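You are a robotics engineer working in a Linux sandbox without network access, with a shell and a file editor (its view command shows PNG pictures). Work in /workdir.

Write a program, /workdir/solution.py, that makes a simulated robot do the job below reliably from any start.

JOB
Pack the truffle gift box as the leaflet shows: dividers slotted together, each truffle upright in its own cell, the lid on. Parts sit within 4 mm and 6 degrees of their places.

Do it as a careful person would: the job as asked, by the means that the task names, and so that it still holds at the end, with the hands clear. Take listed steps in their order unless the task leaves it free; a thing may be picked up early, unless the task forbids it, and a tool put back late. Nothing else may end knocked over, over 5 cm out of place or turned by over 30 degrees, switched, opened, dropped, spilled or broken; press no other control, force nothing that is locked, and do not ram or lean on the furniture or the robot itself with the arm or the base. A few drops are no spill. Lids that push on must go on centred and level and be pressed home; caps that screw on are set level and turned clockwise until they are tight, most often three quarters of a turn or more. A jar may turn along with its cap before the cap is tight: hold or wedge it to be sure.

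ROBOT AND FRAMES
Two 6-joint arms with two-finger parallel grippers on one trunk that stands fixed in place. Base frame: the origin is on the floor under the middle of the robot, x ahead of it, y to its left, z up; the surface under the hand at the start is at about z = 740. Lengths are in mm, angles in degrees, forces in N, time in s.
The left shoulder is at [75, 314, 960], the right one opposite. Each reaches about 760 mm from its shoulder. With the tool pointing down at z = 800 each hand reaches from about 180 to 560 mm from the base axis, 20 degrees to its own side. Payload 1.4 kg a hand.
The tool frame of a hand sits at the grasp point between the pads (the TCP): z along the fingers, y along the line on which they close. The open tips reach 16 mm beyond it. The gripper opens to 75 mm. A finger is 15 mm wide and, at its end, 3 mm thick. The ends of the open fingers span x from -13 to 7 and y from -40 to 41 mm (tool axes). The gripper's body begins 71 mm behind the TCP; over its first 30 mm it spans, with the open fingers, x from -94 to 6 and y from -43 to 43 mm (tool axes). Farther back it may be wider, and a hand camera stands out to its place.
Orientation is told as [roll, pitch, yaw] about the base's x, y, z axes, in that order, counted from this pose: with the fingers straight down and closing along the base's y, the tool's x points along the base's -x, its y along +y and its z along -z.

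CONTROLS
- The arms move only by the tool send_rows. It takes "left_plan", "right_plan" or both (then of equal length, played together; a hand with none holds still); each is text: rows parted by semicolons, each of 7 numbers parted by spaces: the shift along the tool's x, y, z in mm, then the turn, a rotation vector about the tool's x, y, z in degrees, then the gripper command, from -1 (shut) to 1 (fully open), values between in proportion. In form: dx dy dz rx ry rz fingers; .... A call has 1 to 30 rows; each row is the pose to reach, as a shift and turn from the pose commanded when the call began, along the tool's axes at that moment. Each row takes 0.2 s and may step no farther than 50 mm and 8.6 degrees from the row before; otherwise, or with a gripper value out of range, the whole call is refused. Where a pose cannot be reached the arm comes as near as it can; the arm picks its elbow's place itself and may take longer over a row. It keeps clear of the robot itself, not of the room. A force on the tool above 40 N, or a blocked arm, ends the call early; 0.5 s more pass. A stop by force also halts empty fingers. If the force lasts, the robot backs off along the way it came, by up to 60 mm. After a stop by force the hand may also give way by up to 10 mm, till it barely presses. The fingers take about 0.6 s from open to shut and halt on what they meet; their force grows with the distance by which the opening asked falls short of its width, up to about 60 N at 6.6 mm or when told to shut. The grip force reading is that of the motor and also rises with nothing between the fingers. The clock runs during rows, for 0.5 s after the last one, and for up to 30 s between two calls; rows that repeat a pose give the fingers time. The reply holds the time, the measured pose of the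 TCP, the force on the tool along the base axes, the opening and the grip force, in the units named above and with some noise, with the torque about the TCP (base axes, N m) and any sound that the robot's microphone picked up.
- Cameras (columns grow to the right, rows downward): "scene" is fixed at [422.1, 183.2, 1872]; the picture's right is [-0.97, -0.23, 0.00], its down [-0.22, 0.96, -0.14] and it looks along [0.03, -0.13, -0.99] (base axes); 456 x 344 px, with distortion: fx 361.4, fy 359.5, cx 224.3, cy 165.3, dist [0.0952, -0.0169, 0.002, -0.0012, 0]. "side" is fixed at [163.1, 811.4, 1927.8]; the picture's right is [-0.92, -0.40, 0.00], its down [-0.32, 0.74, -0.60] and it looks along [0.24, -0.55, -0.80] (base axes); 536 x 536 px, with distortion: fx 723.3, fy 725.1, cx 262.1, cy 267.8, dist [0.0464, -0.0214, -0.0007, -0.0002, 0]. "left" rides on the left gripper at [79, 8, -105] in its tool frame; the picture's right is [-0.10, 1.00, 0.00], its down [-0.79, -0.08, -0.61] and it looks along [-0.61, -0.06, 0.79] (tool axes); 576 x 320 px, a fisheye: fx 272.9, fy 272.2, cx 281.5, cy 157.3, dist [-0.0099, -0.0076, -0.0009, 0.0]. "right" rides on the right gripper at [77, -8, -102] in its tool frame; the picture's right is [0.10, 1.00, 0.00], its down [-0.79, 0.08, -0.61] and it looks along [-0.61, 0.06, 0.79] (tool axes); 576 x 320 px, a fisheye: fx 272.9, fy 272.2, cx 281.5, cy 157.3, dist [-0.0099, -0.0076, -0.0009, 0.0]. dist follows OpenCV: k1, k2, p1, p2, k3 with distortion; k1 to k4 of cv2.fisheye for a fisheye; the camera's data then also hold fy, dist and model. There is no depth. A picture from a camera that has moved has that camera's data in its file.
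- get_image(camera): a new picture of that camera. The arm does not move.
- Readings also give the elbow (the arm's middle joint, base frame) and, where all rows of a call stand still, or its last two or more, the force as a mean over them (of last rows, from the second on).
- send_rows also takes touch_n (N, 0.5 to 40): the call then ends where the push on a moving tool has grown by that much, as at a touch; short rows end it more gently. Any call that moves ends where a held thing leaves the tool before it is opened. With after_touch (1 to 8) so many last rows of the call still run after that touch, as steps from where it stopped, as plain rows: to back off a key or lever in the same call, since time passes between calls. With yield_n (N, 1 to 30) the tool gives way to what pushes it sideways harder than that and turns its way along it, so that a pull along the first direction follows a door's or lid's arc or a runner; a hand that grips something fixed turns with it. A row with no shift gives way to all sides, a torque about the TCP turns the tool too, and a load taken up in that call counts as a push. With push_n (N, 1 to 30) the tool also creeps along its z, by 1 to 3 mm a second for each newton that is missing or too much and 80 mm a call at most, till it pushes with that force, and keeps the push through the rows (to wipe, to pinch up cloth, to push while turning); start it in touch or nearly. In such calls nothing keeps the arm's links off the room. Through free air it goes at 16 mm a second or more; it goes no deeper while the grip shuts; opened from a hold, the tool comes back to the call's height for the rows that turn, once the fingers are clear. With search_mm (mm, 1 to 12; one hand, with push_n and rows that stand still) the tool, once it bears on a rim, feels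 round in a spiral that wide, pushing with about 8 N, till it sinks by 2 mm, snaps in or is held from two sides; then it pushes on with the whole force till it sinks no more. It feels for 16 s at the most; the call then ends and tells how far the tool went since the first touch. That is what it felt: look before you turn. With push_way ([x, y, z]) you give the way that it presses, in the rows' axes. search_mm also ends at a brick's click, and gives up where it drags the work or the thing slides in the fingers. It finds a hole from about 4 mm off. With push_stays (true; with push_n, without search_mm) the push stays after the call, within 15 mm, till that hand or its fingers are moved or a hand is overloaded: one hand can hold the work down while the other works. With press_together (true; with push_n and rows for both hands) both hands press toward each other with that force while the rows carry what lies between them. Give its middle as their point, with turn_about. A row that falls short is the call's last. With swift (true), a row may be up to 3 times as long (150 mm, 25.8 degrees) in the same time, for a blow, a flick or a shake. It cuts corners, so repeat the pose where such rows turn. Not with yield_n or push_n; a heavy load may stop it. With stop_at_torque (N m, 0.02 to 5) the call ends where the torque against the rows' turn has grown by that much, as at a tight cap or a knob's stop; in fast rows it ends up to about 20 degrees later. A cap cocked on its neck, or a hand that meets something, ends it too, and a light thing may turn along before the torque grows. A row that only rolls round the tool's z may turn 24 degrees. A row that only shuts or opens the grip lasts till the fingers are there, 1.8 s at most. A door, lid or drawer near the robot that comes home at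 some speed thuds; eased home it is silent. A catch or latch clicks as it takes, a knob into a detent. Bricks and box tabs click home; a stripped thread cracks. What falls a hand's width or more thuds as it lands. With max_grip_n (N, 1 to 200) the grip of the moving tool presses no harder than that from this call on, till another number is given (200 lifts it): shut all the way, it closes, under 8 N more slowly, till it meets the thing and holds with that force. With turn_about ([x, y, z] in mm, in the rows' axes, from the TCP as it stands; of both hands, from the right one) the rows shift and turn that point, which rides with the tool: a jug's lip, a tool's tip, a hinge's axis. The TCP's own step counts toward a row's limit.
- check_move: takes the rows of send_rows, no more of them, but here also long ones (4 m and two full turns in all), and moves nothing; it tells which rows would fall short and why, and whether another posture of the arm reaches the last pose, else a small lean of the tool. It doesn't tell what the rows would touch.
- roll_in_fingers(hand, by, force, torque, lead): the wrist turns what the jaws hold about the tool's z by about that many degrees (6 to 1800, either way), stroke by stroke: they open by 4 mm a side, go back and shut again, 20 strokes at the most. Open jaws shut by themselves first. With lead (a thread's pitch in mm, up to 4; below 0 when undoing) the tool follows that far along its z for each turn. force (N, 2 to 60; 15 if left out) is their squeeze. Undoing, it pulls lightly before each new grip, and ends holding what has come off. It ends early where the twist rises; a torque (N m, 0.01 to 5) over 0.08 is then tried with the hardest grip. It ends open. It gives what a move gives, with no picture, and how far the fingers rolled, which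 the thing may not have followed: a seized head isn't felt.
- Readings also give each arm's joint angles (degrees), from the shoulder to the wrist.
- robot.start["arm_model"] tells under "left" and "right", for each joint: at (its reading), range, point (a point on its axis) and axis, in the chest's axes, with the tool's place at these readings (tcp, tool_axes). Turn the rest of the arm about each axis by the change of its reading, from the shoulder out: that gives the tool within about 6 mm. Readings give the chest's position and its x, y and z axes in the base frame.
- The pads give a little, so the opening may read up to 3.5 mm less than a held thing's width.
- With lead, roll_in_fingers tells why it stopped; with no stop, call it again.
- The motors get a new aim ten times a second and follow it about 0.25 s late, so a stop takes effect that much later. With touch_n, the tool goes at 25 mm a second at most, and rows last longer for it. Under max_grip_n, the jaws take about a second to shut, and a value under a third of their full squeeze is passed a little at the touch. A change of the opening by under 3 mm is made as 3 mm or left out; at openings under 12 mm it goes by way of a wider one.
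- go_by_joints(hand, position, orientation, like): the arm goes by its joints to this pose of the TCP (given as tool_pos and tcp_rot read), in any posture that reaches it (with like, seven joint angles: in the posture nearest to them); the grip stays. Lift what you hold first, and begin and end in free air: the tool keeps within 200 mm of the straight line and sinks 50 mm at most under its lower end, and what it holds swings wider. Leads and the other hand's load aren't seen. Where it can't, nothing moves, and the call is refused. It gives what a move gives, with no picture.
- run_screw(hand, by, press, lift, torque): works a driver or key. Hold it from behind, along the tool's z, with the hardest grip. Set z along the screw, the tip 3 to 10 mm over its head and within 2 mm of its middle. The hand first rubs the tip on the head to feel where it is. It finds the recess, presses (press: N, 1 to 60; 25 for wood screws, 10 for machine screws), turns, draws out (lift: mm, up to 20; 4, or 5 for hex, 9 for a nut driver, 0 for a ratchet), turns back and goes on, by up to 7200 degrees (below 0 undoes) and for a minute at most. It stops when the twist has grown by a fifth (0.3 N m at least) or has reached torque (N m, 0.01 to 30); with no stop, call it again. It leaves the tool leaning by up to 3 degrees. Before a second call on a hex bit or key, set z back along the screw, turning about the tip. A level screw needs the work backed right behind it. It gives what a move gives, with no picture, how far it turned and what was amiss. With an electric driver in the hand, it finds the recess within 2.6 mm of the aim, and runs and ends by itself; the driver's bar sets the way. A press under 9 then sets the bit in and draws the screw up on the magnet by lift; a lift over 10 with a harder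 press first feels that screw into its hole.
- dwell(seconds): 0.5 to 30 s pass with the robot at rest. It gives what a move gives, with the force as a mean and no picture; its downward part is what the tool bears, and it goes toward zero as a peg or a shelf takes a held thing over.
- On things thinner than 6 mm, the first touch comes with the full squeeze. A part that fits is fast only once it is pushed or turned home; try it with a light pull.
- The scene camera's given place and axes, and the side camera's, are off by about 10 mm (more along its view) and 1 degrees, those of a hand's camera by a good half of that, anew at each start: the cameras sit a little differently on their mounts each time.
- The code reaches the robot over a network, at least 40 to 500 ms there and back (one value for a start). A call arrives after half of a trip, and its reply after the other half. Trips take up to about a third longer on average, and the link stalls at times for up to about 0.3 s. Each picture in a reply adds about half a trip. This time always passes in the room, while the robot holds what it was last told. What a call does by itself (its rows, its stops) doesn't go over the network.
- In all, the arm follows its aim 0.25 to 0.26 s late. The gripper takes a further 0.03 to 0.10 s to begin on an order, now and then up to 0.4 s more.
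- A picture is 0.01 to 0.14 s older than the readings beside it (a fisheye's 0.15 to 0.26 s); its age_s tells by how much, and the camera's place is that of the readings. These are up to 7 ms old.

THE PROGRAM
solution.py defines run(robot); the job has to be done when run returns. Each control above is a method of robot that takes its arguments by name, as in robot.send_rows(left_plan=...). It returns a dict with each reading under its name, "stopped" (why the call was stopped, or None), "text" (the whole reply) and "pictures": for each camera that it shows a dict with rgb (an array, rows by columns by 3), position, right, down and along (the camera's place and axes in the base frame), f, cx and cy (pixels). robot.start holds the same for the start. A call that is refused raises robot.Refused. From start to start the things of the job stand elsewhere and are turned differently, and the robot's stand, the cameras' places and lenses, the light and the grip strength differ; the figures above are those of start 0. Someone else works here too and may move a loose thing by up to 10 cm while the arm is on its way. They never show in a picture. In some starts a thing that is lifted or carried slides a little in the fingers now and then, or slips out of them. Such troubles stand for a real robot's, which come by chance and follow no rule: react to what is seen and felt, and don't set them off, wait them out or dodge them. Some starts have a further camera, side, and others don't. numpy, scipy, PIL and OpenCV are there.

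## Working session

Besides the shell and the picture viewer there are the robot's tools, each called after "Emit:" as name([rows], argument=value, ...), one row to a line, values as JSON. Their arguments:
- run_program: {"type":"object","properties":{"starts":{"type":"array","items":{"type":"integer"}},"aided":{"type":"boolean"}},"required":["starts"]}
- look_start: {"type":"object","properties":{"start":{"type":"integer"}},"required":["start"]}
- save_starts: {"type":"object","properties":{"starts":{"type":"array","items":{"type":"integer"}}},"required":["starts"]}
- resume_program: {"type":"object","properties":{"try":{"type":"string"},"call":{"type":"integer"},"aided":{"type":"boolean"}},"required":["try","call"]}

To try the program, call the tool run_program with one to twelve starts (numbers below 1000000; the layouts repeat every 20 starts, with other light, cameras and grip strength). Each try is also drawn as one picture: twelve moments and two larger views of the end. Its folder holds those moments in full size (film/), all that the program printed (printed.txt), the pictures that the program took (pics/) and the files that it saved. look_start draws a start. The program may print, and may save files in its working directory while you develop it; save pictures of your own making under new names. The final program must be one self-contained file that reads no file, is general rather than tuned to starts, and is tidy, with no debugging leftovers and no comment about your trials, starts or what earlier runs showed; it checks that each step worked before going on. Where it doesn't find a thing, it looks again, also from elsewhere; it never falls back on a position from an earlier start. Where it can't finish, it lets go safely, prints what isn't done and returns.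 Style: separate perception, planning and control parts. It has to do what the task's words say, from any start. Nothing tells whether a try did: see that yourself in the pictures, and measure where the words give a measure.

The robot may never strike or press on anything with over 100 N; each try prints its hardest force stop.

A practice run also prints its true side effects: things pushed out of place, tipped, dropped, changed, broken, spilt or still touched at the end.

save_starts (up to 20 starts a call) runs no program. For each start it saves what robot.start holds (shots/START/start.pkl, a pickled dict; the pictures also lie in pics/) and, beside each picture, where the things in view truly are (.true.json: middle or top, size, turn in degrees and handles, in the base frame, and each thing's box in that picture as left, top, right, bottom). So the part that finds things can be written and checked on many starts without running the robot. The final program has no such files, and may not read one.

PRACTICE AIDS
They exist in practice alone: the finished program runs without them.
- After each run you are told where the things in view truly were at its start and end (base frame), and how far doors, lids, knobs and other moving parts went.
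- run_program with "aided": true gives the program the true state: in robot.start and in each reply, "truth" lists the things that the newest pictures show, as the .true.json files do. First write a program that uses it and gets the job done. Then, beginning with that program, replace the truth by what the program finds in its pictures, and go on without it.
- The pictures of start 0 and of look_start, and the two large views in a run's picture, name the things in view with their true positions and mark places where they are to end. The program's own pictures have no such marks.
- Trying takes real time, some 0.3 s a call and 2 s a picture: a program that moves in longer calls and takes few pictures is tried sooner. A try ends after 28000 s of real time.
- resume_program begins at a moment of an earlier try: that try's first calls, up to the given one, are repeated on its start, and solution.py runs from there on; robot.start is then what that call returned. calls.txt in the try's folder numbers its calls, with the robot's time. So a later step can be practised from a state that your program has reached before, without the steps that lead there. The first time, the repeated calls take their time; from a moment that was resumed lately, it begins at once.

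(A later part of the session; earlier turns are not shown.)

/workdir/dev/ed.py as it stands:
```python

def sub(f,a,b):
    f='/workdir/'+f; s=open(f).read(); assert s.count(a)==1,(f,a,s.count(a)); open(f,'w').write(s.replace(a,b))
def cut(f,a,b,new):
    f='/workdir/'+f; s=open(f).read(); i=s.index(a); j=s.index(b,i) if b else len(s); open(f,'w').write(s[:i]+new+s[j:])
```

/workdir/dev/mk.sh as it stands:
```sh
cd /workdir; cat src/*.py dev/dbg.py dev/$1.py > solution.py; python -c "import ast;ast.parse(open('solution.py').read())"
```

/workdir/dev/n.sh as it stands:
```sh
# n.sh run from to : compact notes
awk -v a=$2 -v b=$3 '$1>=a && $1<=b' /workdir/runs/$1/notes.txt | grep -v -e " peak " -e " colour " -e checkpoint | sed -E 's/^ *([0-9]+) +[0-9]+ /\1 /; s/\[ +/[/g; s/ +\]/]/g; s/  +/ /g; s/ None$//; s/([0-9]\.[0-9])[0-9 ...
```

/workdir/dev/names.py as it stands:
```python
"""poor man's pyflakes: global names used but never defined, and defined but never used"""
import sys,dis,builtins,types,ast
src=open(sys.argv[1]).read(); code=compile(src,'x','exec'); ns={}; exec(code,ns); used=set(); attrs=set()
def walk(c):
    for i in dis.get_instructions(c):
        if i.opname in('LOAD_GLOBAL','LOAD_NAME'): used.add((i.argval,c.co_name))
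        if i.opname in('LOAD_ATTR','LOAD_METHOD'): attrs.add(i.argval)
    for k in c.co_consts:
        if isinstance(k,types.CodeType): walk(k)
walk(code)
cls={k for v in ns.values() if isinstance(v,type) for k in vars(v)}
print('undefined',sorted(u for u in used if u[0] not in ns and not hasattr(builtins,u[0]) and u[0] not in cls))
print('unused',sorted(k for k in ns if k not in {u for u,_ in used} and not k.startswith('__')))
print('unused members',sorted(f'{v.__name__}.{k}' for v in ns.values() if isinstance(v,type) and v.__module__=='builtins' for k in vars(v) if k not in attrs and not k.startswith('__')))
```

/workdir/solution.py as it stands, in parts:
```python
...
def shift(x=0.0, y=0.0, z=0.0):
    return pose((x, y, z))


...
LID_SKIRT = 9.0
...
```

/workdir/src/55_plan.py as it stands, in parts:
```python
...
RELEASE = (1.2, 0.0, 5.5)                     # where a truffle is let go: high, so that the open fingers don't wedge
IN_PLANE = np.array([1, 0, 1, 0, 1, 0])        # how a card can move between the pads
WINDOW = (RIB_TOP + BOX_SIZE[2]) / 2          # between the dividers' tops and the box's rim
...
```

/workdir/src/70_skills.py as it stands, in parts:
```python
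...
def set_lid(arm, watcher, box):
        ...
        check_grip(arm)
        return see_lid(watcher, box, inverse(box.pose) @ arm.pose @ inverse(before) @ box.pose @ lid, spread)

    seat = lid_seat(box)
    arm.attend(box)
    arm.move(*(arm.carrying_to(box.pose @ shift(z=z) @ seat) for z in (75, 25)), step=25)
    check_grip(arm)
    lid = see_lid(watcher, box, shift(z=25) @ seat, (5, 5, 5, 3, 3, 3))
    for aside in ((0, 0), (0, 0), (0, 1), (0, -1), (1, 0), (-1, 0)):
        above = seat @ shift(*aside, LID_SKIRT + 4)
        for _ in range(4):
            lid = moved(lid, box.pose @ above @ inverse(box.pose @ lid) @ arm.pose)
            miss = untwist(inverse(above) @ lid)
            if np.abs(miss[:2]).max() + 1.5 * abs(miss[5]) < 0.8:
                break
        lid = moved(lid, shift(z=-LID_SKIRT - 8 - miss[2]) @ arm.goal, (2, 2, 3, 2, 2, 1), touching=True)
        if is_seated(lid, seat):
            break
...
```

Emit:
resume_program(try="039_start1004", call=207)

```text
start 1004: the program ran to its end; ended at 509 s after 127 calls; force stops 0; side effects: none; picture: runs/042_start1004/film.png
truly, at the start (base frame, mm): gift box middle [569.0, 76.0, 759.0], turned -87.0 degrees; long divider middle [658.0, 350.0, 759.0], turned -90.0 degrees; long divider middle [698.0, 350.0, 759.0], turned -90.0 degrees; short divider middle [448.0, -275.0, 759.0], turned -90.0 degrees; short divider middle [483.0, -275.0, 759.0], turned -90.0 degrees; short divider middle [518.0, -275.0, 759.0], turned -90.0 degrees; carob truffle middle [468.0, 437.0, 763.0], turned -90.0 degrees; carob truffle middle [468.0, 379.0, 763.0], turned -90.0 degrees; carob truffle middle [468.0, 321.0, 763.0], turned -90.0 degrees; carob truffle middle [468.0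, 263.0, 763.0], turned -90.0 degrees; coconut truffle middle [528.0, 437.0, 763.0], turned -90.0 degrees; coconut truffle middle [528.0, 379.0, 763.0], turned -90.0 degrees; coconut truffle middle [528.0, 321.0, 763.0], turned -90.0 degrees; coconut truffle middle [528.0, 263.0, 763.0], turned -90.0 degrees; raspberry truffle middle [588.0, 437.0, 763.0], turned -90.0 degrees; raspberry truffle middle [588.0, 379.0, 763.0], turned -90.0 degrees
truly, at the end (base frame, mm): gift box middle [403.0, 20.0, 759.0], turned -89.0 degrees; long divider middle [424.0, 20.0, 756.0], turned -89.0 degrees; long divider middle [382.0, 19.0, 756.0], turned -89.0 degrees; short divider middle [403.0, 20.0, 756.0], turned -179.0 degrees; short divider middle [403.0, -23.0, 756.0], turned -179.0 degrees; short divider middle [403.0, 62.0, 756.0], turned -179.0 degrees; carob truffle middle [330.0, 434.0, 763.0], turned -93.0 degrees; carob truffle middle [327.0, 376.0, 763.0], turned -93.0 degrees; carob truffle middle [324.0, 318.0, 763.0], turned -92.0 degrees; carob truffle middle [322.0, 260.0, 763.0], turned -92.0 degrees; coconut truffle middle [390.0, 432.0, 763.0], turned -93.0 degrees; coconut truffle middle [387.0, 374.0, 763.0], turned -93.0 degrees; coconut truffle middle [384.0, 316.0, 763.0], turned -92.0 degrees; coconut truffle middle [382.0, 258.0, 763.0], turned -92.0 degrees; raspberry truffle middle [449.0, 429.0, 763.0], turned -93.0 degrees; raspberry truffle middle [447.0, 371.0, 763.0], turned -93.0 degrees
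resumed /workdir/runs/039_start1004/cp_18.pkl
[]
```

```bash
cd /workdir; rm -f runs/042_start1004/cp_*; cat > /tmp/st.py <<'E'
import glob,re,numpy as np
def vec(l): return np.array(l[l.index('[')+1:l.index(']')].split(),float)
import sys
for r in sorted(sum([glob.glob('runs/%s*'%a) for a in sys.argv[1:]],[])):
    try: t=open(r+'/notes.txt').read()
    except: continue
    if 'step put the lid' not in t: continue
    L=t[t.index('step put the lid'):].split('\n')
    S=[vec(l) for l in L if l.split()[2:3]==['lid']]
    out=[]
    for a,b in zip(S,S[1:]):
        if a[2]>39.5 and b[2]<38.5:
            s=1 if abs(a[5])<90 else -1
            yaw=(a[5]+90)%180-90
            out.append('(%+.1f %+.1f y%+.1f)->(%+.1f %+.1f z%.1f t%+.0f %+.0f)'%(s*a[0],s*a[1],yaw,s*b[0],s*b[1],b[2],b[3],b[4]))
    print(r[5:8],r[-4:],' '.join(out[:6]), len(out))
E
python /tmp/st.py 035 036 039 041
```

```text
035 1001 (-0.3 -0.4 y+0.1)->(+1.7 -1.2 z35.5 t+4 -0) (-0.1 +1.6 y-0.1)->(+1.5 -0.0 z30.8 t-0 -0) 2
035 1002 (-0.7 -0.5 y-0.1)->(+0.2 -0.6 z32.5 t-0 -3) (-0.4 -0.1 y-0.0)->(+1.4 -0.6 z30.7 t-0 -0) 2
035 1003 (+0.3 -0.3 y-0.2)->(+0.8 +0.1 z31.6 t-0 -1) 1
035 1008 (-0.1 +0.2 y+0.0)->(+0.5 -0.3 z30.8 t-0 -1) 1
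035 1015 (-0.4 -0.2 y-0.1)->(+0.7 -0.3 z31.3 t-0 +0) 1
036 1005 (+0.0 -0.7 y-0.0)->(+0.7 -0.2 z31.2 t+0 +0) 1
036 1006 (-0.7 +0.8 y+0.1)->(+1.1 -0.2 z30.8 t-0 -0) 1
036 1007 (-0.5 +0.3 y+0.2)->(-0.3 +0.6 z30.7 t+0 +0) 1
036 1010 (+0.2 +0.1 y-0.0)->(+0.8 -0.6 z31.6 t+0 -1) 1
036 1011 (+0.3 -0.1 y+0.1)->(+1.7 -0.8 z30.4 t-0 +0) 1
036 1012 (+0.4 +0.1 y-0.1)->(+1.0 +0.5 z31.0 t+0 -0) 1
036 1013 (+0.7 +0.4 y+0.1)->(+1.7 -0.5 z31.1 t-1 -0) 1
036 1014 (-1.4 +1.6 y-0.0)->(-0.2 +0.8 z30.8 t-0 -0) 1
036 1016 (-0.2 +0.4 y-0.0)->(+0.8 -0.5 z30.8 t-0 +0) 1
036 1017 (+0.1 +0.1 y+0.0)->(+0.8 -0.6 z31.2 t-0 -0) 1
039 3000 (+0.1 +1.4 y+0.1)->(+1.0 +0.7 z31.2 t-0 +0) 1
039 3004 (+0.7 +0.4 y+0.1)->(+1.6 -0.2 z35.3 t-0 -6) (-0.3 -0.1 y-0.1)->(+0.7 -1.5 z35.0 t-1 -6) (-0.3 +0.9 y+0.2)->(+1.1 +0.1 z30.8 t-1 -0) 3
039 3013 (+0.3 -0.3 y-0.1)->(+1.6 -0.4 z32.0 t-2 +0) 1
039 3102 (-0.1 -0.3 y-0.1)->(+1.5 -0.4 z35.6 t-0 -6) (-0.1 +1.6 y+0.1)->(+1.2 +0.8 z31.5 t-0 -0) 2
039 3109 (-2.3 -1.5 y-0.2)->(-2.8 +3.2 z35.1 t-10 -1) (-0.2 +0.2 y+0.3)->(+1.8 -1.8 z35.8 t-16 +0) (+6.6 +8.7 y+4.2)->(+4.5 -2.4 z34.8 t-3 -1) (-0.2 +1.2 y+0.5)->(-1.6 +0.6 z34.8 t-11 +1) (-5.5 -1.0 y-0.0)->(-3.0 -1.2 z37.6 t-17 +1) 5
039 3110 (-0.3 +0.3 y-0.3)->(+0.5 -0.0 z31.2 t-0 -0) 1
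041 1004 (-0.3 -0.3 y-0.2)->(+1.0 -0.8 z34.8 t-5 -0) (-0.5 +0.2 y-0.1)->(+1.2 -0.8 z36.0 t-4 -0) (+1.8 +0.6 y-0.2)->(+1.1 +1.6 z31.0 t-0 -0) 3
```

```bash
cd /workdir; python - <<'E'
import sys; sys.path.insert(0,'dev')
from ed import *
sub('src/70_skills.py','''    for aside in ((0, 0), (0, 0), (0, 1), (0, -1), (1, 0), (-1, 0)):
        above = seat @ shift(*aside, LID_SKIRT + 4)''','''    for aside in ((0, 0), (0, 1), (-1, 0), (1, -1), (0, -1), (1, 0)):
        above = seat @ shift(*aside, LID_SKIRT + 4) @ shift(*LID_LEAD)''')
sub('src/55_plan.py','''IN_PLANE = ''','''LID_LEAD = (-0.6, 0.8, 0.0)                   # the lid is aimed inward, since friction takes a sinking hand outward
IN_PLANE = ''')
E
sh dev/mk.sh e8; python dev/names.py solution.py | tail -5
```

```text
undefined [('_s', '<module>')]
unused ['MOVES', 'TOPPLED_0', 'TOPPLED_1', 'TOPPLED_10', 'TOPPLED_11', 'TOPPLED_12', 'TOPPLED_13', 'TOPPLED_14', 'TOPPLED_15', 'TOPPLED_16', 'TOPPLED_17', 'TOPPLED_18', 'TOPPLED_19', 'TOPPLED_2', 'TOPPLED_20', 'TOPPLED_21', 'TOPPLED_22', 'TOPPLED_23', 'TOPPLED_3', 'TOPPLED_4', 'TOPPLED_5', 'TOPPLED_6', 'TOPPLED_7', 'TOPPLED_8', 'TOPPLED_9', 'report', 'run']
unused members []
```

Emit:
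run_program(starts=[3109,1009,1004,3001,3002,3003,3005,3006])

```text
start 3109: the program ran to its end; ended at 946 s after 597 calls; force stops 0; side effects: none; picture: runs/043_start3109/film.png
truly, at the start (base frame, mm): gift box middle [569.0, 27.0, 759.0], turned -61.0 degrees; long divider middle [658.0, 350.0, 759.0], turned -90.0 degrees; long divider middle [698.0, 350.0, 759.0], turned -90.0 degrees; short divider middle [448.0, -275.0, 759.0], turned -90.0 degrees; short divider middle [483.0, -275.0, 759.0], turned -90.0 degrees; short divider middle [518.0, -275.0, 759.0], turned -90.0 degrees; carob truffle middle [468.0, 437.0, 763.0], turned -90.0 degrees; carob truffle middle [468.0, 379.0, 763.0], turned -90.0 degrees; carob truffle middle [468.0, 321.0, 763.0], turned -90.0 degrees; carob truffle middle [468.0, 263.0, 763.0], turned -90.0 degrees; coconut truffle middle [528.0, 437.0, 763.0], turned -90.0 degrees; coconut truffle middle [528.0, 379.0, 763.0], turned -90.0 degrees; coconut truffle middle [528.0, 321.0, 763.0], turned -90.0 degrees; coconut truffle middle [528.0, 263.0, 763.0], turned -90.0 degrees; raspberry truffle middle [588.0, 437.0, 763.0], turned -90.0 degrees; raspberry truffle middle [588.0, 379.0, 763.0], turned -90.0 degrees
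truly, at the end (base frame, mm): gift box middle [405.0, 0.0, 759.0], turned -91.0 degrees; long divider middle [426.0, 1.0, 756.0], turned -91.0 degrees; long divider middle [384.0, 1.0, 756.0], turned -91.0 degrees; short divider middle [405.0, 1.0, 756.0], turned 178.0 degrees; short divider middle [404.0, -41.0, 756.0], turned -180.0 degrees; short divider middle [406.0, 43.0, 756.0], turned 179.0 degrees; carob truffle middle [364.0, 65.0, 760.0], turned -117.0 degrees; carob truffle middle [362.0, -62.0, 760.0], turned -108.0 degrees; carob truffle middle [448.0, 64.0, 760.0], turned -95.0 degrees; carob truffle middle [447.0, -63.0, 760.0], turned -82.0 degrees; coconut truffle middle [365.0, 23.0, 760.0], turned -111.0 degrees; coconut truffle middle [447.0, -20.0, 760.0], turned -107.0 degrees; coconut truffle middle [406.0, 62.0, 760.0], turned 170.0 degrees; coconut truffle middle [405.0, -62.0, 760.0], turned -174.0 degrees; raspberry truffle middle [363.0, -19.0, 760.0], turned -109.0 degrees; raspberry truffle middle [446.0, 22.0, 760.0], turned -102.0 degrees
Trouble (place a long divider): the box has moved

start 1009: the program ran to its end; ended at 925 s after 591 calls; force stops 0; side effects: none; picture: runs/043_start1009/film.png
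truly, at the start (base frame, mm): gift box middle [569.0, 27.0, 759.0], turned -61.0 degrees; long divider middle [658.0, 350.0, 759.0], turned -90.0 degrees; long divider middle [698.0, 350.0, 759.0], turned -90.0 degrees; short divider middle [448.0, -275.0, 759.0], turned -90.0 degrees; short divider middle [483.0, -275.0, 759.0], turned -90.0 degrees; short divider middle [518.0, -275.0, 759.0], turned -90.0 degrees; carob truffle middle [468.0, 437.0, 763.0], turned -90.0 degrees; carob truffle middle [468.0, 379.0, 763.0], turned -90.0 degrees; carob truffle middle [468.0, 321.0, 763.0], turned -90.0 degrees; carob truffle middle [468.0, 263.0, 763.0], turned -90.0 degrees; coconut truffle middle [528.0, 437.0, 763.0], turned -90.0 degrees; coconut truffle middle [528.0, 379.0, 763.0], turned -90.0 degrees; coconut truffle middle [528.0, 321.0, 763.0], turned -90.0 degrees; coconut truffle middle [528.0, 263.0, 763.0], turned -90.0 degrees; raspberry truffle middle [588.0, 437.0, 763.0], turned -90.0 degrees; raspberry truffle middle [588.0, 379.0, 763.0], turned -90.0 degrees
truly, at the end (base frame, mm): gift box middle [415.0, 28.0, 759.0], turned -86.0 degrees; long divider middle [437.0, 29.0, 756.0], turned -86.0 degrees; long divider middle [395.0, 26.0, 756.0], turned -86.0 degrees; short divider middle [416.0, 27.0, 756.0], turned -177.0 degrees; short divider middle [419.0, -15.0, 756.0], turned -176.0 degrees; short divider middle [413.0, 70.0, 756.0], turned -178.0 degrees; carob truffle middle [371.0, 88.0, 760.0], turned -112.0 degrees; carob truffle middle [380.0, -37.0, 760.0], turned -104.0 degrees; carob truffle middle [454.0, 94.0, 760.0], turned -89.0 degrees; carob truffle middle [462.0, -32.0, 760.0], turned -79.0 degrees; coconut truffle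 middle [372.0, 46.0, 760.0], turned -103.0 degrees; coconut truffle middle [458.0, 11.0, 760.0], turned -100.0 degrees; coconut truffle middle [412.0, 90.0, 760.0], turned -179.0 degrees; coconut truffle middle [419.0, -36.0, 760.0], turned -169.0 degrees; raspberry truffle middle [374.0, 4.0, 760.0], turned -104.0 degrees; raspberry truffle middle [456.0, 50.0, 760.0], turned -96.0 degrees

start 1004: the program ran to its end; ended at 1027 s after 705 calls; force stops 0; side effects: none; picture: runs/043_start1004/film.png
truly, at the start (base frame, mm): gift box middle [569.0, 76.0, 759.0], turned -87.0 degrees; long divider middle [658.0, 350.0, 759.0], turned -90.0 degrees; long divider middle [698.0, 350.0, 759.0], turned -90.0 degrees; short divider middle [448.0, -275.0, 759.0], turned -90.0 degrees; short divider middle [483.0, -275.0, 759.0], turned -90.0 degrees; short divider middle [518.0, -275.0, 759.0], turned -90.0 degrees; carob truffle middle [468.0, 437.0, 763.0], turned -90.0 degrees; carob truffle middle [468.0, 379.0, 763.0], turned -90.0 degrees; carob truffle middle [468.0, 321.0, 763.0], turned -90.0 degrees; carob truffle middle [468.0, 263.0, 763.0], turned -90.0 degrees; coconut truffle middle [528.0, 437.0, 763.0], turned -90.0 degrees; coconut truffle middle [528.0, 379.0, 763.0], turned -90.0 degrees; coconut truffle middle [528.0, 321.0, 763.0], turned -90.0 degrees; coconut truffle middle [528.0, 263.0, 763.0], turned -90.0 degrees; raspberry truffle middle [588.0, 437.0, 763.0], turned -90.0 degrees; raspberry truffle middle [588.0, 379.0, 763.0], turned -90.0 degrees
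truly, at the end (base frame, mm): gift box middle [414.0, 20.0, 759.0], turned -83.0 degrees; long divider middle [435.0, 22.0, 756.0], turned -83.0 degrees; long divider middle [393.0, 17.0, 756.0], turned -83.0 degrees; short divider middle [414.0, 19.0, 756.0], turned -174.0 degrees; short divider middle [420.0, -22.0, 756.0], turned -173.0 degrees; short divider middle [409.0, 62.0, 756.0], turned -173.0 degrees; carob truffle middle [367.0, 78.0, 760.0], turned -110.0 degrees; carob truffle middle [382.0, -46.0, 760.0], turned -99.0 degrees; carob truffle middle [448.0, 90.0, 760.0], turned -87.0 degrees; carob truffle middle [465.0, -37.0, 760.0], turned -77.0 degrees; coconut truffle middle [371.0, 36.0, 760.0], turned -105.0 degrees; coconut truffle middle [459.0, 5.0, 760.0], turned -97.0 degrees; coconut truffle middle [406.0, 83.0, 760.0], turned -178.0 degrees; coconut truffle middle [423.0, -42.0, 760.0], turned -167.0 degrees; raspberry truffle middle [376.0, -6.0, 760.0], turned -101.0 degrees; raspberry truffle middle [453.0, 45.0, 760.0], turned -95.0 degrees

start 3001: the program ran to its end; ended at 831 s after 567 calls; force stops 0; side effects: none; picture: runs/043_start3001/film.png
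truly, at the start (base frame, mm): gift box middle [564.0, -2.0, 759.0], turned -119.0 degrees; long divider middle [658.0, 350.0, 759.0], turned -90.0 degrees; long divider middle [698.0, 350.0, 759.0], turned -90.0 degrees; short divider middle [448.0, -275.0, 759.0], turned -90.0 degrees; short divider middle [483.0, -275.0, 759.0], turned -90.0 degrees; short divider middle [518.0, -275.0, 759.0], turned -90.0 degrees; carob truffle middle [468.0, 437.0, 763.0], turned -90.0 degrees; carob truffle middle [468.0, 379.0, 763.0], turned -90.0 degrees; carob truffle middle [468.0, 321.0, 763.0], turned -90.0 degrees; carob truffle middle [468.0, 263.0, 763.0], turned -90.0 degrees; coconut truffle middle [528.0, 437.0, 763.0], turned -90.0 degrees; coconut truffle middle [528.0, 379.0, 763.0], turned -90.0 degrees; coconut truffle middle [528.0, 321.0, 763.0], turned -90.0 degrees; coconut truffle middle [528.0, 263.0, 763.0], turned -90.0 degrees; raspberry truffle middle [588.0, 437.0, 763.0], turned -90.0 degrees; raspberry truffle middle [588.0, 379.0, 763.0], turned -90.0 degrees
truly, at the end (base frame, mm): gift box middle [404.0, 11.0, 759.0], turned -89.0 degrees; long divider middle [384.0, 11.0, 756.0], turned -89.0 degrees; long divider middle [426.0, 12.0, 756.0], turned -89.0 degrees; short divider middle [404.0, 11.0, 756.0], turned -179.0 degrees; short divider middle [404.0, 53.0, 756.0], turned -178.0 degrees; short divider middle [406.0, -31.0, 756.0], turned -178.0 degrees; carob truffle middle [447.0, -51.0, 760.0], turned -122.0 degrees; carob truffle middle [446.0, 76.0, 760.0], turned -109.0 degrees; carob truffle middle [365.0, -52.0, 760.0], turned -97.0 degrees; carob truffle middle [362.0, 74.0, 760.0], turned -84.0 degrees; coconut truffle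 middle [447.0, -8.0, 760.0], turned -115.0 degrees; coconut truffle middle [363.0, 31.0, 760.0], turned -105.0 degrees; coconut truffle middle [406.0, -53.0, 760.0], turned 173.0 degrees; coconut truffle middle [404.0, 73.0, 760.0], turned -174.0 degrees; raspberry truffle middle [446.0, 33.0, 760.0], turned -111.0 degrees; raspberry truffle middle [363.0, -11.0, 760.0], turned -104.0 degrees

start 3002: the program ran to its end; ended at 998 s after 613 calls; force stops 0; side effects: none; picture: runs/043_start3002/film.png
truly, at the start (base frame, mm): gift box middle [565.0, 20.0, 759.0], turned -83.0 degrees; long divider middle [658.0, 350.0, 759.0], turned -90.0 degrees; long divider middle [698.0, 350.0, 759.0], turned -90.0 degrees; short divider middle [448.0, -275.0, 759.0], turned -90.0 degrees; short divider middle [483.0, -275.0, 759.0], turned -90.0 degrees; short divider middle [518.0, -275.0, 759.0], turned -90.0 degrees; carob truffle middle [468.0, 437.0, 763.0], turned -90.0 degrees; carob truffle middle [468.0, 379.0, 763.0], turned -90.0 degrees; carob truffle middle [468.0, 321.0, 763.0], turned -90.0 degrees; carob truffle middle [468.0, 263.0, 763.0], turned -90.0 degrees; coconut truffle middle [528.0, 437.0, 763.0], turned -90.0 degrees; coconut truffle middle [528.0, 379.0, 763.0], turned -90.0 degrees; coconut truffle middle [528.0, 321.0, 763.0], turned -90.0 degrees; coconut truffle middle [528.0, 263.0, 763.0], turned -90.0 degrees; raspberry truffle middle [588.0, 437.0, 763.0], turned -90.0 degrees; raspberry truffle middle [588.0, 379.0, 763.0], turned -90.0 degrees
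truly, at the end (base frame, mm): gift box middle [413.0, 21.0, 759.0], turned -90.0 degrees; long divider middle [434.0, 22.0, 756.0], turned -90.0 degrees; long divider middle [392.0, 21.0, 756.0], turned -90.0 degrees; short divider middle [413.0, 21.0, 756.0], turned -179.0 degrees; short divider middle [413.0, -22.0, 756.0], turned -179.0 degrees; short divider middle [413.0, 63.0, 756.0], turned -179.0 degrees; carob truffle middle [371.0, 83.0, 760.0], turned -115.0 degrees; carob truffle middle [372.0, -43.0, 760.0], turned -106.0 degrees; carob truffle middle [454.0, 86.0, 760.0], turned -97.0 degrees; carob truffle middle [454.0, -42.0, 760.0], turned -83.0 degrees; coconut truffle middle [370.0, 42.0, 760.0], turned -111.0 degrees; coconut truffle middle [455.0, 0.0, 760.0], turned -104.0 degrees; coconut truffle middle [412.0, 83.0, 760.0], turned 176.0 degrees; coconut truffle middle [414.0, -42.0, 760.0], turned -174.0 degrees; raspberry truffle middle [371.0, 0.0, 760.0], turned -107.0 degrees; raspberry truffle middle [454.0, 43.0, 760.0], turned -102.0 degrees

start 3003: the program ran to its end; ended at 886 s after 558 calls; force stops 0; side effects: none; picture: runs/043_start3003/film.png
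truly, at the start (base frame, mm): gift box middle [548.0, 41.0, 759.0], turned -105.0 degrees; long divider middle [658.0, 350.0, 759.0], turned -90.0 degrees; long divider middle [698.0, 350.0, 759.0], turned -90.0 degrees; short divider middle [448.0, -275.0, 759.0], turned -90.0 degrees; short divider middle [483.0, -275.0, 759.0], turned -90.0 degrees; short divider middle [518.0, -275.0, 759.0], turned -90.0 degrees; carob truffle middle [468.0, 437.0, 763.0], turned -90.0 degrees; carob truffle middle [468.0, 379.0, 763.0], turned -90.0 degrees; carob truffle middle [468.0, 321.0, 763.0], turned -90.0 degrees; carob truffle middle [468.0, 263.0, 763.0], turned -90.0 degrees; coconut truffle middle [528.0, 437.0, 763.0], turned -90.0 degrees; coconut truffle middle [528.0, 379.0, 763.0], turned -90.0 degrees; coconut truffle middle [528.0, 321.0, 763.0], turned -90.0 degrees; coconut truffle middle [528.0, 263.0, 763.0], turned -90.0 degrees; raspberry truffle middle [588.0, 437.0, 763.0], turned -90.0 degrees; raspberry truffle middle [588.0, 379.0, 763.0], turned -90.0 degrees
truly, at the end (base frame, mm): gift box middle [408.0, 12.0, 759.0], turned -88.0 degrees; long divider middle [387.0, 12.0, 756.0], turned -88.0 degrees; long divider middle [429.0, 13.0, 756.0], turned -88.0 degrees; short divider middle [408.0, 12.0, 756.0], turned -179.0 degrees; short divider middle [407.0, 54.0, 756.0], turned -178.0 degrees; short divider middle [409.0, -30.0, 756.0], turned -178.0 degrees; carob truffle middle [452.0, -50.0, 760.0], turned -117.0 degrees; carob truffle middle [449.0, 76.0, 760.0], turned -106.0 degrees; carob truffle middle [368.0, -53.0, 760.0], turned -94.0 degrees; carob truffle middle [365.0, 74.0, 760.0], turned -83.0 degrees; coconut truffle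 middle [449.0, -7.0, 760.0], turned -112.0 degrees; coconut truffle middle [366.0, 32.0, 760.0], turned -103.0 degrees; coconut truffle middle [410.0, -53.0, 760.0], turned 178.0 degrees; coconut truffle middle [407.0, 74.0, 760.0], turned -173.0 degrees; raspberry truffle middle [449.0, 34.0, 760.0], turned -108.0 degrees; raspberry truffle middle [366.0, -9.0, 760.0], turned -102.0 degrees

start 3005: the program ran to its end; ended at 1007 s after 597 calls; force stops 0; side effects: none; picture: runs/043_start3005/film.png
truly, at the start (base frame, mm): gift box middle [584.0, 2.0, 759.0], turned -65.0 degrees; long divider middle [649.0, 358.0, 759.0], turned -90.0 degrees; long divider middle [689.0, 358.0, 759.0], turned -90.0 degrees; short divider middle [448.0, -275.0, 759.0], turned -90.0 degrees; short divider middle [483.0, -275.0, 759.0], turned -90.0 degrees; short divider middle [518.0, -275.0, 759.0], turned -90.0 degrees; carob truffle middle [459.0, 446.0, 763.0], turned -90.0 degrees; carob truffle middle [459.0, 388.0, 763.0], turned -90.0 degrees; carob truffle middle [458.0, 330.0, 763.0], turned -90.0 degrees; carob truffle middle [458.0, 272.0, 763.0], turned -90.0 degrees; coconut truffle middle [519.0, 445.0, 763.0], turned -90.0 degrees; coconut truffle middle [519.0, 387.0, 763.0], turned -90.0 degrees; coconut truffle middle [518.0, 329.0, 763.0], turned -90.0 degrees; coconut truffle middle [518.0, 271.0, 763.0], turned -90.0 degrees; raspberry truffle middle [579.0, 445.0, 763.0], turned -90.0 degrees; raspberry truffle middle [579.0, 387.0, 763.0], turned -90.0 degrees
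truly, at the end (base frame, mm): gift box middle [412.0, 16.0, 759.0], turned -90.0 degrees; long divider middle [432.0, 17.0, 756.0], turned -90.0 degrees; long divider middle [391.0, 16.0, 756.0], turned -90.0 degrees; short divider middle [412.0, 17.0, 756.0], turned -179.0 degrees; short divider middle [412.0, -26.0, 756.0], turned -180.0 degrees; short divider middle [412.0, 59.0, 756.0], turned -179.0 degrees; carob truffle middle [372.0, 80.0, 760.0], turned -121.0 degrees; carob truffle middle [371.0, -46.0, 760.0], turned -109.0 degrees; carob truffle middle [454.0, 81.0, 760.0], turned -96.0 degrees; carob truffle middle [454.0, -47.0, 760.0], turned -81.0 degrees; coconut truffle middle [371.0, 37.0, 760.0], turned -115.0 degrees; coconut truffle middle [454.0, -4.0, 760.0], turned -105.0 degrees; coconut truffle middle [412.0, 80.0, 760.0], turned 173.0 degrees; coconut truffle middle [411.0, -47.0, 760.0], turned -177.0 degrees; raspberry truffle middle [369.0, -5.0, 760.0], turned -111.0 degrees; raspberry truffle middle [453.0, 38.0, 760.0], turned -104.0 degrees

start 3006: the program ran to its end; ended at 892 s after 569 calls; force stops 1, the hardest at 47 N; side effects: none; picture: runs/043_start3006/film.png
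truly, at the start (base frame, mm): gift box middle [566.0, -10.0, 759.0], turned -113.0 degrees; long divider middle [658.0, 350.0, 759.0], turned -90.0 degrees; long divider middle [698.0, 350.0, 759.0], turned -90.0 degrees; short divider middle [448.0, -275.0, 759.0], turned -90.0 degrees; short divider middle [483.0, -275.0, 759.0], turned -90.0 degrees; short divider middle [518.0, -275.0, 759.0], turned -90.0 degrees; carob truffle middle [468.0, 437.0, 763.0], turned -90.0 degrees; carob truffle middle [468.0, 379.0, 763.0], turned -90.0 degrees; carob truffle middle [468.0, 321.0, 763.0], turned -90.0 degrees; carob truffle middle [468.0, 263.0, 763.0], turned -90.0 degrees; coconut truffle middle [528.0, 437.0, 763.0], turned -90.0 degrees; coconut truffle middle [528.0, 379.0, 763.0], turned -90.0 degrees; coconut truffle middle [528.0, 321.0, 763.0], turned -90.0 degrees; coconut truffle middle [528.0, 263.0, 763.0], turned -90.0 degrees; raspberry truffle middle [588.0, 437.0, 763.0], turned -90.0 degrees; raspberry truffle middle [588.0, 379.0, 763.0], turned -90.0 degrees
truly, at the end (base frame, mm): gift box middle [413.0, 9.0, 759.0], turned -88.0 degrees; long divider middle [391.0, 9.0, 756.0], turned -88.0 degrees; long divider middle [433.0, 10.0, 756.0], turned -88.0 degrees; short divider middle [413.0, 10.0, 756.0], turned -178.0 degrees; short divider middle [411.0, 52.0, 756.0], turned -179.0 degrees; short divider middle [414.0, -33.0, 756.0], turned -178.0 degrees; carob truffle middle [456.0, -53.0, 760.0], turned -120.0 degrees; carob truffle middle [453.0, 73.0, 760.0], turned -110.0 degrees; carob truffle middle [374.0, -54.0, 760.0], turned -98.0 degrees; carob truffle middle [371.0, 70.0, 760.0], turned -89.0 degrees; coconut truffle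 middle [454.0, -11.0, 760.0], turned -116.0 degrees; coconut truffle middle [370.0, 30.0, 760.0], turned -106.0 degrees; coconut truffle middle [415.0, -54.0, 760.0], turned 172.0 degrees; coconut truffle middle [410.0, 71.0, 760.0], turned -177.0 degrees; raspberry truffle middle [453.0, 31.0, 760.0], turned -111.0 degrees; raspberry truffle middle [371.0, -13.0, 760.0], turned -104.0 degrees
Trouble (calibrate the left arm): the left arm was stopped: stopped in row 1 (left hand): the force on the tool passed its limit at 47 N (the readings are from after the stop); the commanded pose is now the measured one
```

```bash
cd /workdir; cat dev/sum.py | head -40; python dev/sum.py 043; python /tmp/st.py 043; sh dev/n.sh 043_start3006 0 34 170 | head -50
```

```text
import sys,re,glob,numpy as np
for r in sorted(sum((glob.glob(f'/workdir/runs/{a}*') for a in sys.argv[1:]),[])):
    L=[l.split() for l in open(r+'/notes.txt')]
    def sup(name):
        v=[float(l[l.index(name)+1]) for l in L if l[2]=='locate' and name in l]
        return '%s %.2f/%.2f'%(name,min(v),np.median(v)) if v else ''
    pl=[np.array(re.search(r'\[(.*?)\]',' '.join(l)).group(1).split(),float) for l in L if l[2]=='placed']
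    F=[np.linalg.norm(np.array(re.findall(r'\[(.*?)\]',' '.join(l))[2].split(),float)) for l in L if l[2]=='move']
    fit=[float(l[5 if l[4]=='divider' else 4]) for l in L if l[2]=='fit' and l[3]!='truffle']
    print(r.split('/')[-1],'calls',L[-1][0],'sec',L[-1][1],sup('box'),sup('tray'),sup('lid'),'fitmin',sorted(fit)[:3],'levels',sum(l[2]=='level' for l in L),'lidlooks',sum(l[2]=='lid' for l in L),'Fmax %.0f'%max(F))
    if pl: print('   placed',' '.join('%.1f,%.1f'%tuple(p) for p in pl))
    for l in L:
        if l[2]=='TROUBLE': print('   ',' '.join(l))
043_start1004 calls 705 sec 2061 box 0.66/0.85 tray 0.87/0.99 lid 0.88/0.90 fitmin [0.21, 0.23, 0.24] levels 9 lidlooks 31 Fmax 17
   placed 0.3,-0.1 -3.9,-0.3 0.7,1.2 1.2,3.4 -0.8,0.4 -0.3,0.1 0.2,0.4 0.4,0.7 -1.0,-0.0 -0.5,0.1 -0.5,-1.2 0.0,0.2
043_start1009 calls 591 sec 1768 box 0.66/0.81 tray 0.70/0.89 lid 0.94/0.94 fitmin [0.17, 0.18, 0.18] levels 5 lidlooks 7 Fmax 19
   placed 0.2,-0.4 -3.6,0.4 1.8,-0.2 0.8,0.3 0.7,-0.4 0.5,-0.1 -0.2,1.5 -0.8,1.2 -1.3,-0.7 1.2,-0.7 -0.7,-0.7 -1.2,0.3
043_start3001 calls 567 sec 1625 box 0.69/0.84 tray 0.84/0.98 lid 0.86/0.87 fitmin [0.14, 0.15, 0.15] levels 5 lidlooks 6 Fmax 20
   placed 0.2,0.6 0.9,0.3 -0.0,0.6 -1.1,0.2 0.7,0.3 0.6,-0.1 0.7,-0.1 -0.5,1.0 -0.1,-0.6 -0.3,0.1 -0.8,-0.8 -0.7,-0.1
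043_start3002 calls 613 sec 1855 box 0.44/0.81 tray 0.76/0.97 lid 0.88/0.89 fitmin [0.18, 0.19, 0.2] levels 6 lidlooks 7 Fmax 20
   placed -1.5,-0.0 -2.6,0.9 0.7,-1.3 0.2,-0.2 -0.3,0.6 1.3,-0.2 0.3,-0.3 -0.8,1.1 0.3,0.4 -0.0,0.3 -1.1,0.3 -0.2,0.8
043_start3003 calls 558 sec 1624 box 0.67/0.84 tray 0.78/0.98 lid 0.91/0.96 fitmin [0.1, 0.11, 0.11] levels 5 lidlooks 6 Fmax 21
   placed 0.2,0.9 -0.2,-1.1 -0.3,-0.1 -2.9,-0.6 0.8,0.6 1.6,0.4 0.5,-0.1 -1.7,1.1 -0.6,0.1 -0.8,-0.5 -0.8,1.5 -0.8,0.0
043_start3005 calls 597 sec 1868 box 0.67/0.80 tray 0.77/0.96 lid 0.85/0.87 fitmin [0.15, 0.16, 0.16] levels 5 lidlooks 6 Fmax 16
   placed -2.8,-0.3 2.7,-0.7 0.7,0.0 1.6,1.6 -0.1,-0.1 -0.4,-0.1 -2.6,1.2 0.4,0.2 -1.4,-0.9 -0.7,0.4 -0.8,0.5 -0.9,-0.1
043_start3006 calls 569 sec 1723 box 0.28/0.82 tray 0.85/0.96 lid 0.86/0.90 fitmin [0.16, 0.16, 0.17] levels 5 lidlooks 6 Fmax 35
   placed 1.8,-0.7 0.9,0.3 -0.6,0.1 -0.5,-0.2 0.8,-0.6 -0.3,0.4 0.2,1.4 -0.9,-0.3 1.2,0.4 -1.0,-0.2 -0.1,0.2 -0.6,-0.1
    26 70 TROUBLE calibrate the left arm the left arm was stopped: stopped in row 1 (left hand): the force on the tool passed its limit at 47 N (the readings are from after the stop); the commanded pose is now the measured one
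043_start3109 calls 597 sec 1817 box 0.66/0.81 tray 0.85/0.93 lid 0.89/0.92 fitmin [0.11, 0.14, 0.15] levels 5 lidlooks 6 Fmax 26
   placed 0.7,0.3 -0.6,0.9 -0.8,-1.6 -0.3,1.0 -0.1,0.6 0.8,-0.2 -3.9,1.2 1.6,1.0 -0.7,0.1 2.2,-0.5 -1.0,1.3 -0.4,-0.4
    71 254 TROUBLE place a long divider the box has moved
043 1004 (+0.5 +4.0 y-0.3)->(+2.2 +1.6 z34.9 t+0 -6) (-1.0 +0.5 y+0.1)->(-1.0 -0.8 z38.0 t-0 +0) (+0.8 +0.1 y+0.3)->(+1.6 +0.3 z33.4 t+4 +0) (-0.5 -0.4 y+0.2)->(+0.8 -1.7 z37.2 t-1 +0) (+0.8 +1.2 y+0.1)->(+0.7 +0.3 z30.1 t-0 -2) 5
043 1009 (+0.2 +0.8 y+0.0)->(+0.3 +1.0 z30.4 t-1 -0) 1
043 3001 (-1.1 +0.3 y+0.0)->(-1.0 +1.2 z30.2 t+0 +0) 1
043 3002 (-0.8 +2.2 y+0.0)->(+0.6 -0.2 z30.8 t+0 -1) 1
043 3003 (-0.5 +1.0 y-0.1)->(+0.4 -0.1 z30.7 t+0 -0) 1
043 3005 (-0.8 +0.7 y-0.1)->(+0.1 +0.1 z30.8 t-0 +0) 1
043 3006 (-1.1 +0.1 y-0.1)->(+0.3 -0.7 z32.1 t-0 -1) 1
043 3109 (-0.7 +0.6 y+0.1)->(-0.6 +1.3 z30.8 t-0 -0) 1
0 step wake the right arm
2 move right [279.7 -309.8 869.7] [-0.3 0.2 -0.3 0.2 0.3 0.2] [2.7 0.5 1.] 75.00
3 move right [279.9 -309.8 869.9] [0.0 0.1 0.0 0.1 -0.0 -0.] [-0.8 0. -1.] 19.80
5 move right [279.8 -309.8 869.9] [-0.0 0.1 0.0 0.1 -0.0 0.1] [-0.1 -0.5 -0.5] 44.70
7 move right [279.8 -309.7 869.9] [-0.0 0.2 0.0 0.1 -0.0 0.1] [0.5 0.5 0.5] 74.80
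8 mount right 0.9 [-1.9 0.5 7.7 -0.0 -0.0 -0.2]
8 step wake the left arm
10 move left [279.6 309.3 870.2] [-0.4 -0.7 0.2 -0.2 0.1 -0.3] [2.2 0. 0.5] 75.00
11 move left [279.5 309.3 869.9] [-0.3 -0.3 -0.2 0.1 0.1 -0.1] [2.3 0.3 -0.7] 20.50
13 move left [279.6 310. 870.] [-0.2 0.3 -0.1 0.1 0.1 0.1] [-2.1 -0.9 -0.3] 45.50
15 move left [280.1 309.6 870.] [0.3 -0.0 -0.1 0.1 0.1 0.0] [0.6 -0.1 0.9] 74.60
16 mount left 0.9 [-2.8 -2.7 2.8 -0.4 -0.2 -0.1]
16 step find the box, the lid and the trays
17 step calibrate the left arm
18 move left [511.7 31.9 851.7] [2.5 2.2 1.7 0.1 -0.1 0.4] [-0.3 1.2 0.9] 74.60
19 locate left box 0.7 [-2.6 11.1 -3.7 4.1 -3.4 -2.1]
20 move left [595.6 71.2 825.0] [-1.6 0.3 -0.8 -0.1 0.2 0.0] [3.2 -1.4 2.7] 30.10
21 locate left box 0.8 [66.3 -6.5 1.2 2.2 -0.2 -0.3]
22 move left [626.9 128.9 795.0] [-3.7 0.8 -3.8 0.6 1.1 0.1] [8.8 -2.1 -2.5] 30.10
23 locate left box 0.2 [0.2 -4.8 -1.9 -9.3 1.6 -0.5]
24 locate left box 0.6 [29.6 -12.0 0.1 -0.9 -0.1 0.3]
25 move left [658. 142.1 816.1] [13.9 -10.2 36.2 -2.1 -4.4 0.0] [-9.6 0.2 33.9] 29.70
26 move left [668.8 139.5 840.8] [24.7 -12.8 60.9 -3.0 -8.0 0.2] [-4.8 1.5 14.3] 29.7 stopped in row 1 (left hand): the force on the tool passed its limit at 47 N (the re
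26 TROUBLE calibrate the left arm the left arm was stopped: stopped in row 1 (left hand): the force on the tool passed its limit at 47 N (the readings are from after the 
27 move left [662.2 140.8 824.4] [-6.7 1.3 -16.4 0.8 2.1 0.0] [-0.1 0.2 1.] 33.90
28 move left [276.2 311.4 871.1] [-3.8 1.4 1.1 0.5 2.5 0.1] [3.5 -0.1 -1.4] 33.90
30 move left [547.2 100.7 845.7] [-3.8 1.8 -4.2 0.6 1.1 0.2] [0.8 -0.3 1.6] 74.80
31 locate left box 0.7 [0.0 9.8 -1.1 -0.6 0.0 -0.8]
32 move left [644.5 153.9 822.9] [-0.8 -0.1 -2. 0.1 0.4 0.0] [-2.1 1. 0.9] 29.70
33 locate left box 0.8 [2.9 -0.2 0.7 3.5 0.2 0.3]
34 move left [644.8 155.9 796.9] [-0.9 -1.1 -0.9 -0.1 0.1 -0.5] [-4.8 0.7 -0.4] 29.70
```

```bash
cd /workdir; cat > dev/ends.py <<'E'
import sys,glob,cv2,numpy as np
ims=[]
for r in sorted(sum([glob.glob('/workdir/runs/%s*'%a) for a in sys.argv[1:]],[])):
    p=sorted(glob.glob(r+'/pics/*_left.png'),key=lambda p:int(p.split('/')[-1].split('_')[0]))[-1]
    im=cv2.imread(p)[::-1,::-1][80:320,290:576].copy()
    im=cv2.resize(im,None,fx=1.25,fy=1.25,interpolation=cv2.INTER_CUBIC)
    cv2.putText(im,r.split('start')[-1],(5,20),0,0.7,(0,255,255),2); ims.append(im)
n=4 if len(ims)<=8 else 5
while len(ims)%n: ims.append(ims[0]*0)
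cv2.imwrite('/tmp/a.png',np.vstack([np.hstack(ims[i:i+n]) for i in range(0,len(ims),n)]))
E
python dev/ends.py 043
```

```text
(no output)
```

View /tmp/a.png

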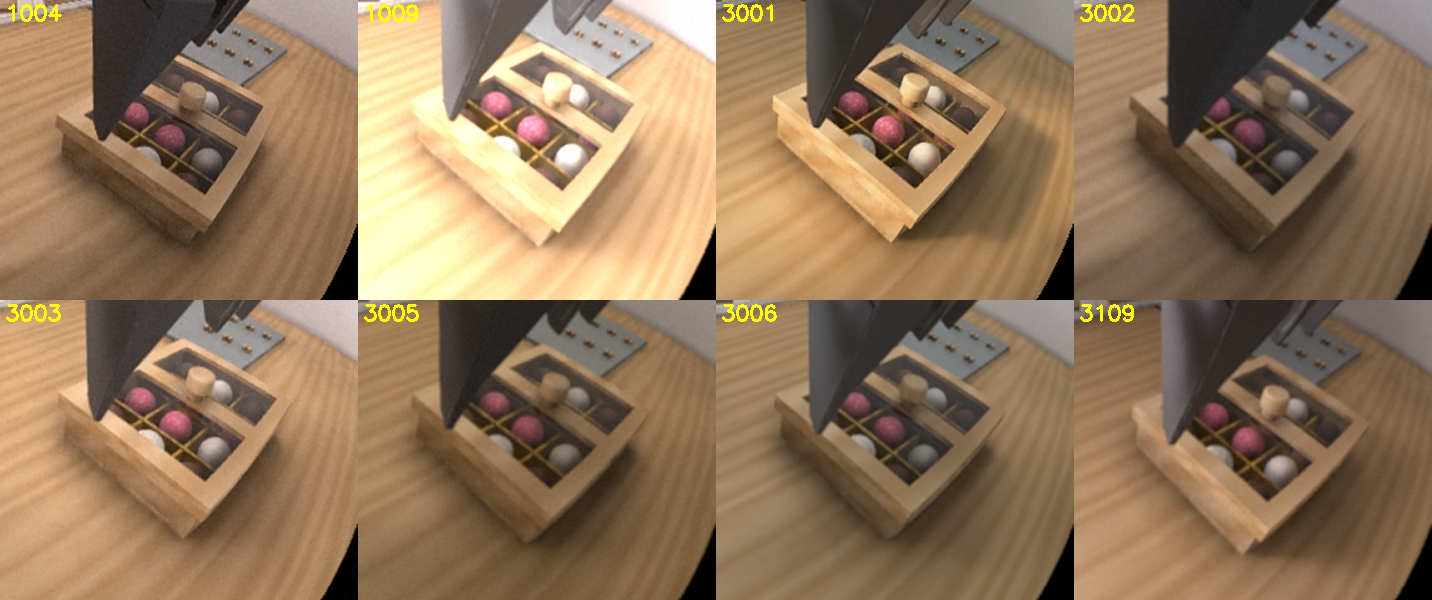

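```bash
cd /workdir; wc -l src/*.py; cat dev/final.py; cat dev/mk.sh
```

```text
     8 src/05_head.py
   108 src/10_geom.py
    38 src/20_kin.py
   277 src/25_shapes.py
   171 src/30_view.py
   108 src/35_fit.py
    50 src/40_find.py
   210 src/45_eye.py
   206 src/50_survey.py
   212 src/55_plan.py
   193 src/60_arm.py
   515 src/70_skills.py
   238 src/80_job.py
  2334 total
"""builds the final solution.py: src without the dev hooks"""
import ast,glob
s=''.join(open(f).read() for f in sorted(glob.glob('/workdir/src/*.py')))
drop=set()
for n in ast.walk(ast.parse(s)):
    if isinstance(n,ast.Expr) and isinstance(n.value,ast.Call) and getattr(n.value.func,'id','') in('note','checkpoint'):
        drop|=set(range(n.lineno,n.end_lineno+1))
s=''.join(l for k,l in enumerate(s.splitlines(True),1) if k not in drop)
ast.parse(s); assert 'truth' not in s and 'note(' not in s and 'open(' not in s
open('/workdir/solution.py','w').write(s); print(len(s),'bytes',s.count('\n'),'lines; longest',max(map(len,s.splitlines())))
cd /workdir; cat src/*.py dev/dbg.py dev/$1.py > solution.py; python -c "import ast;ast.parse(open('solution.py').read())"
```

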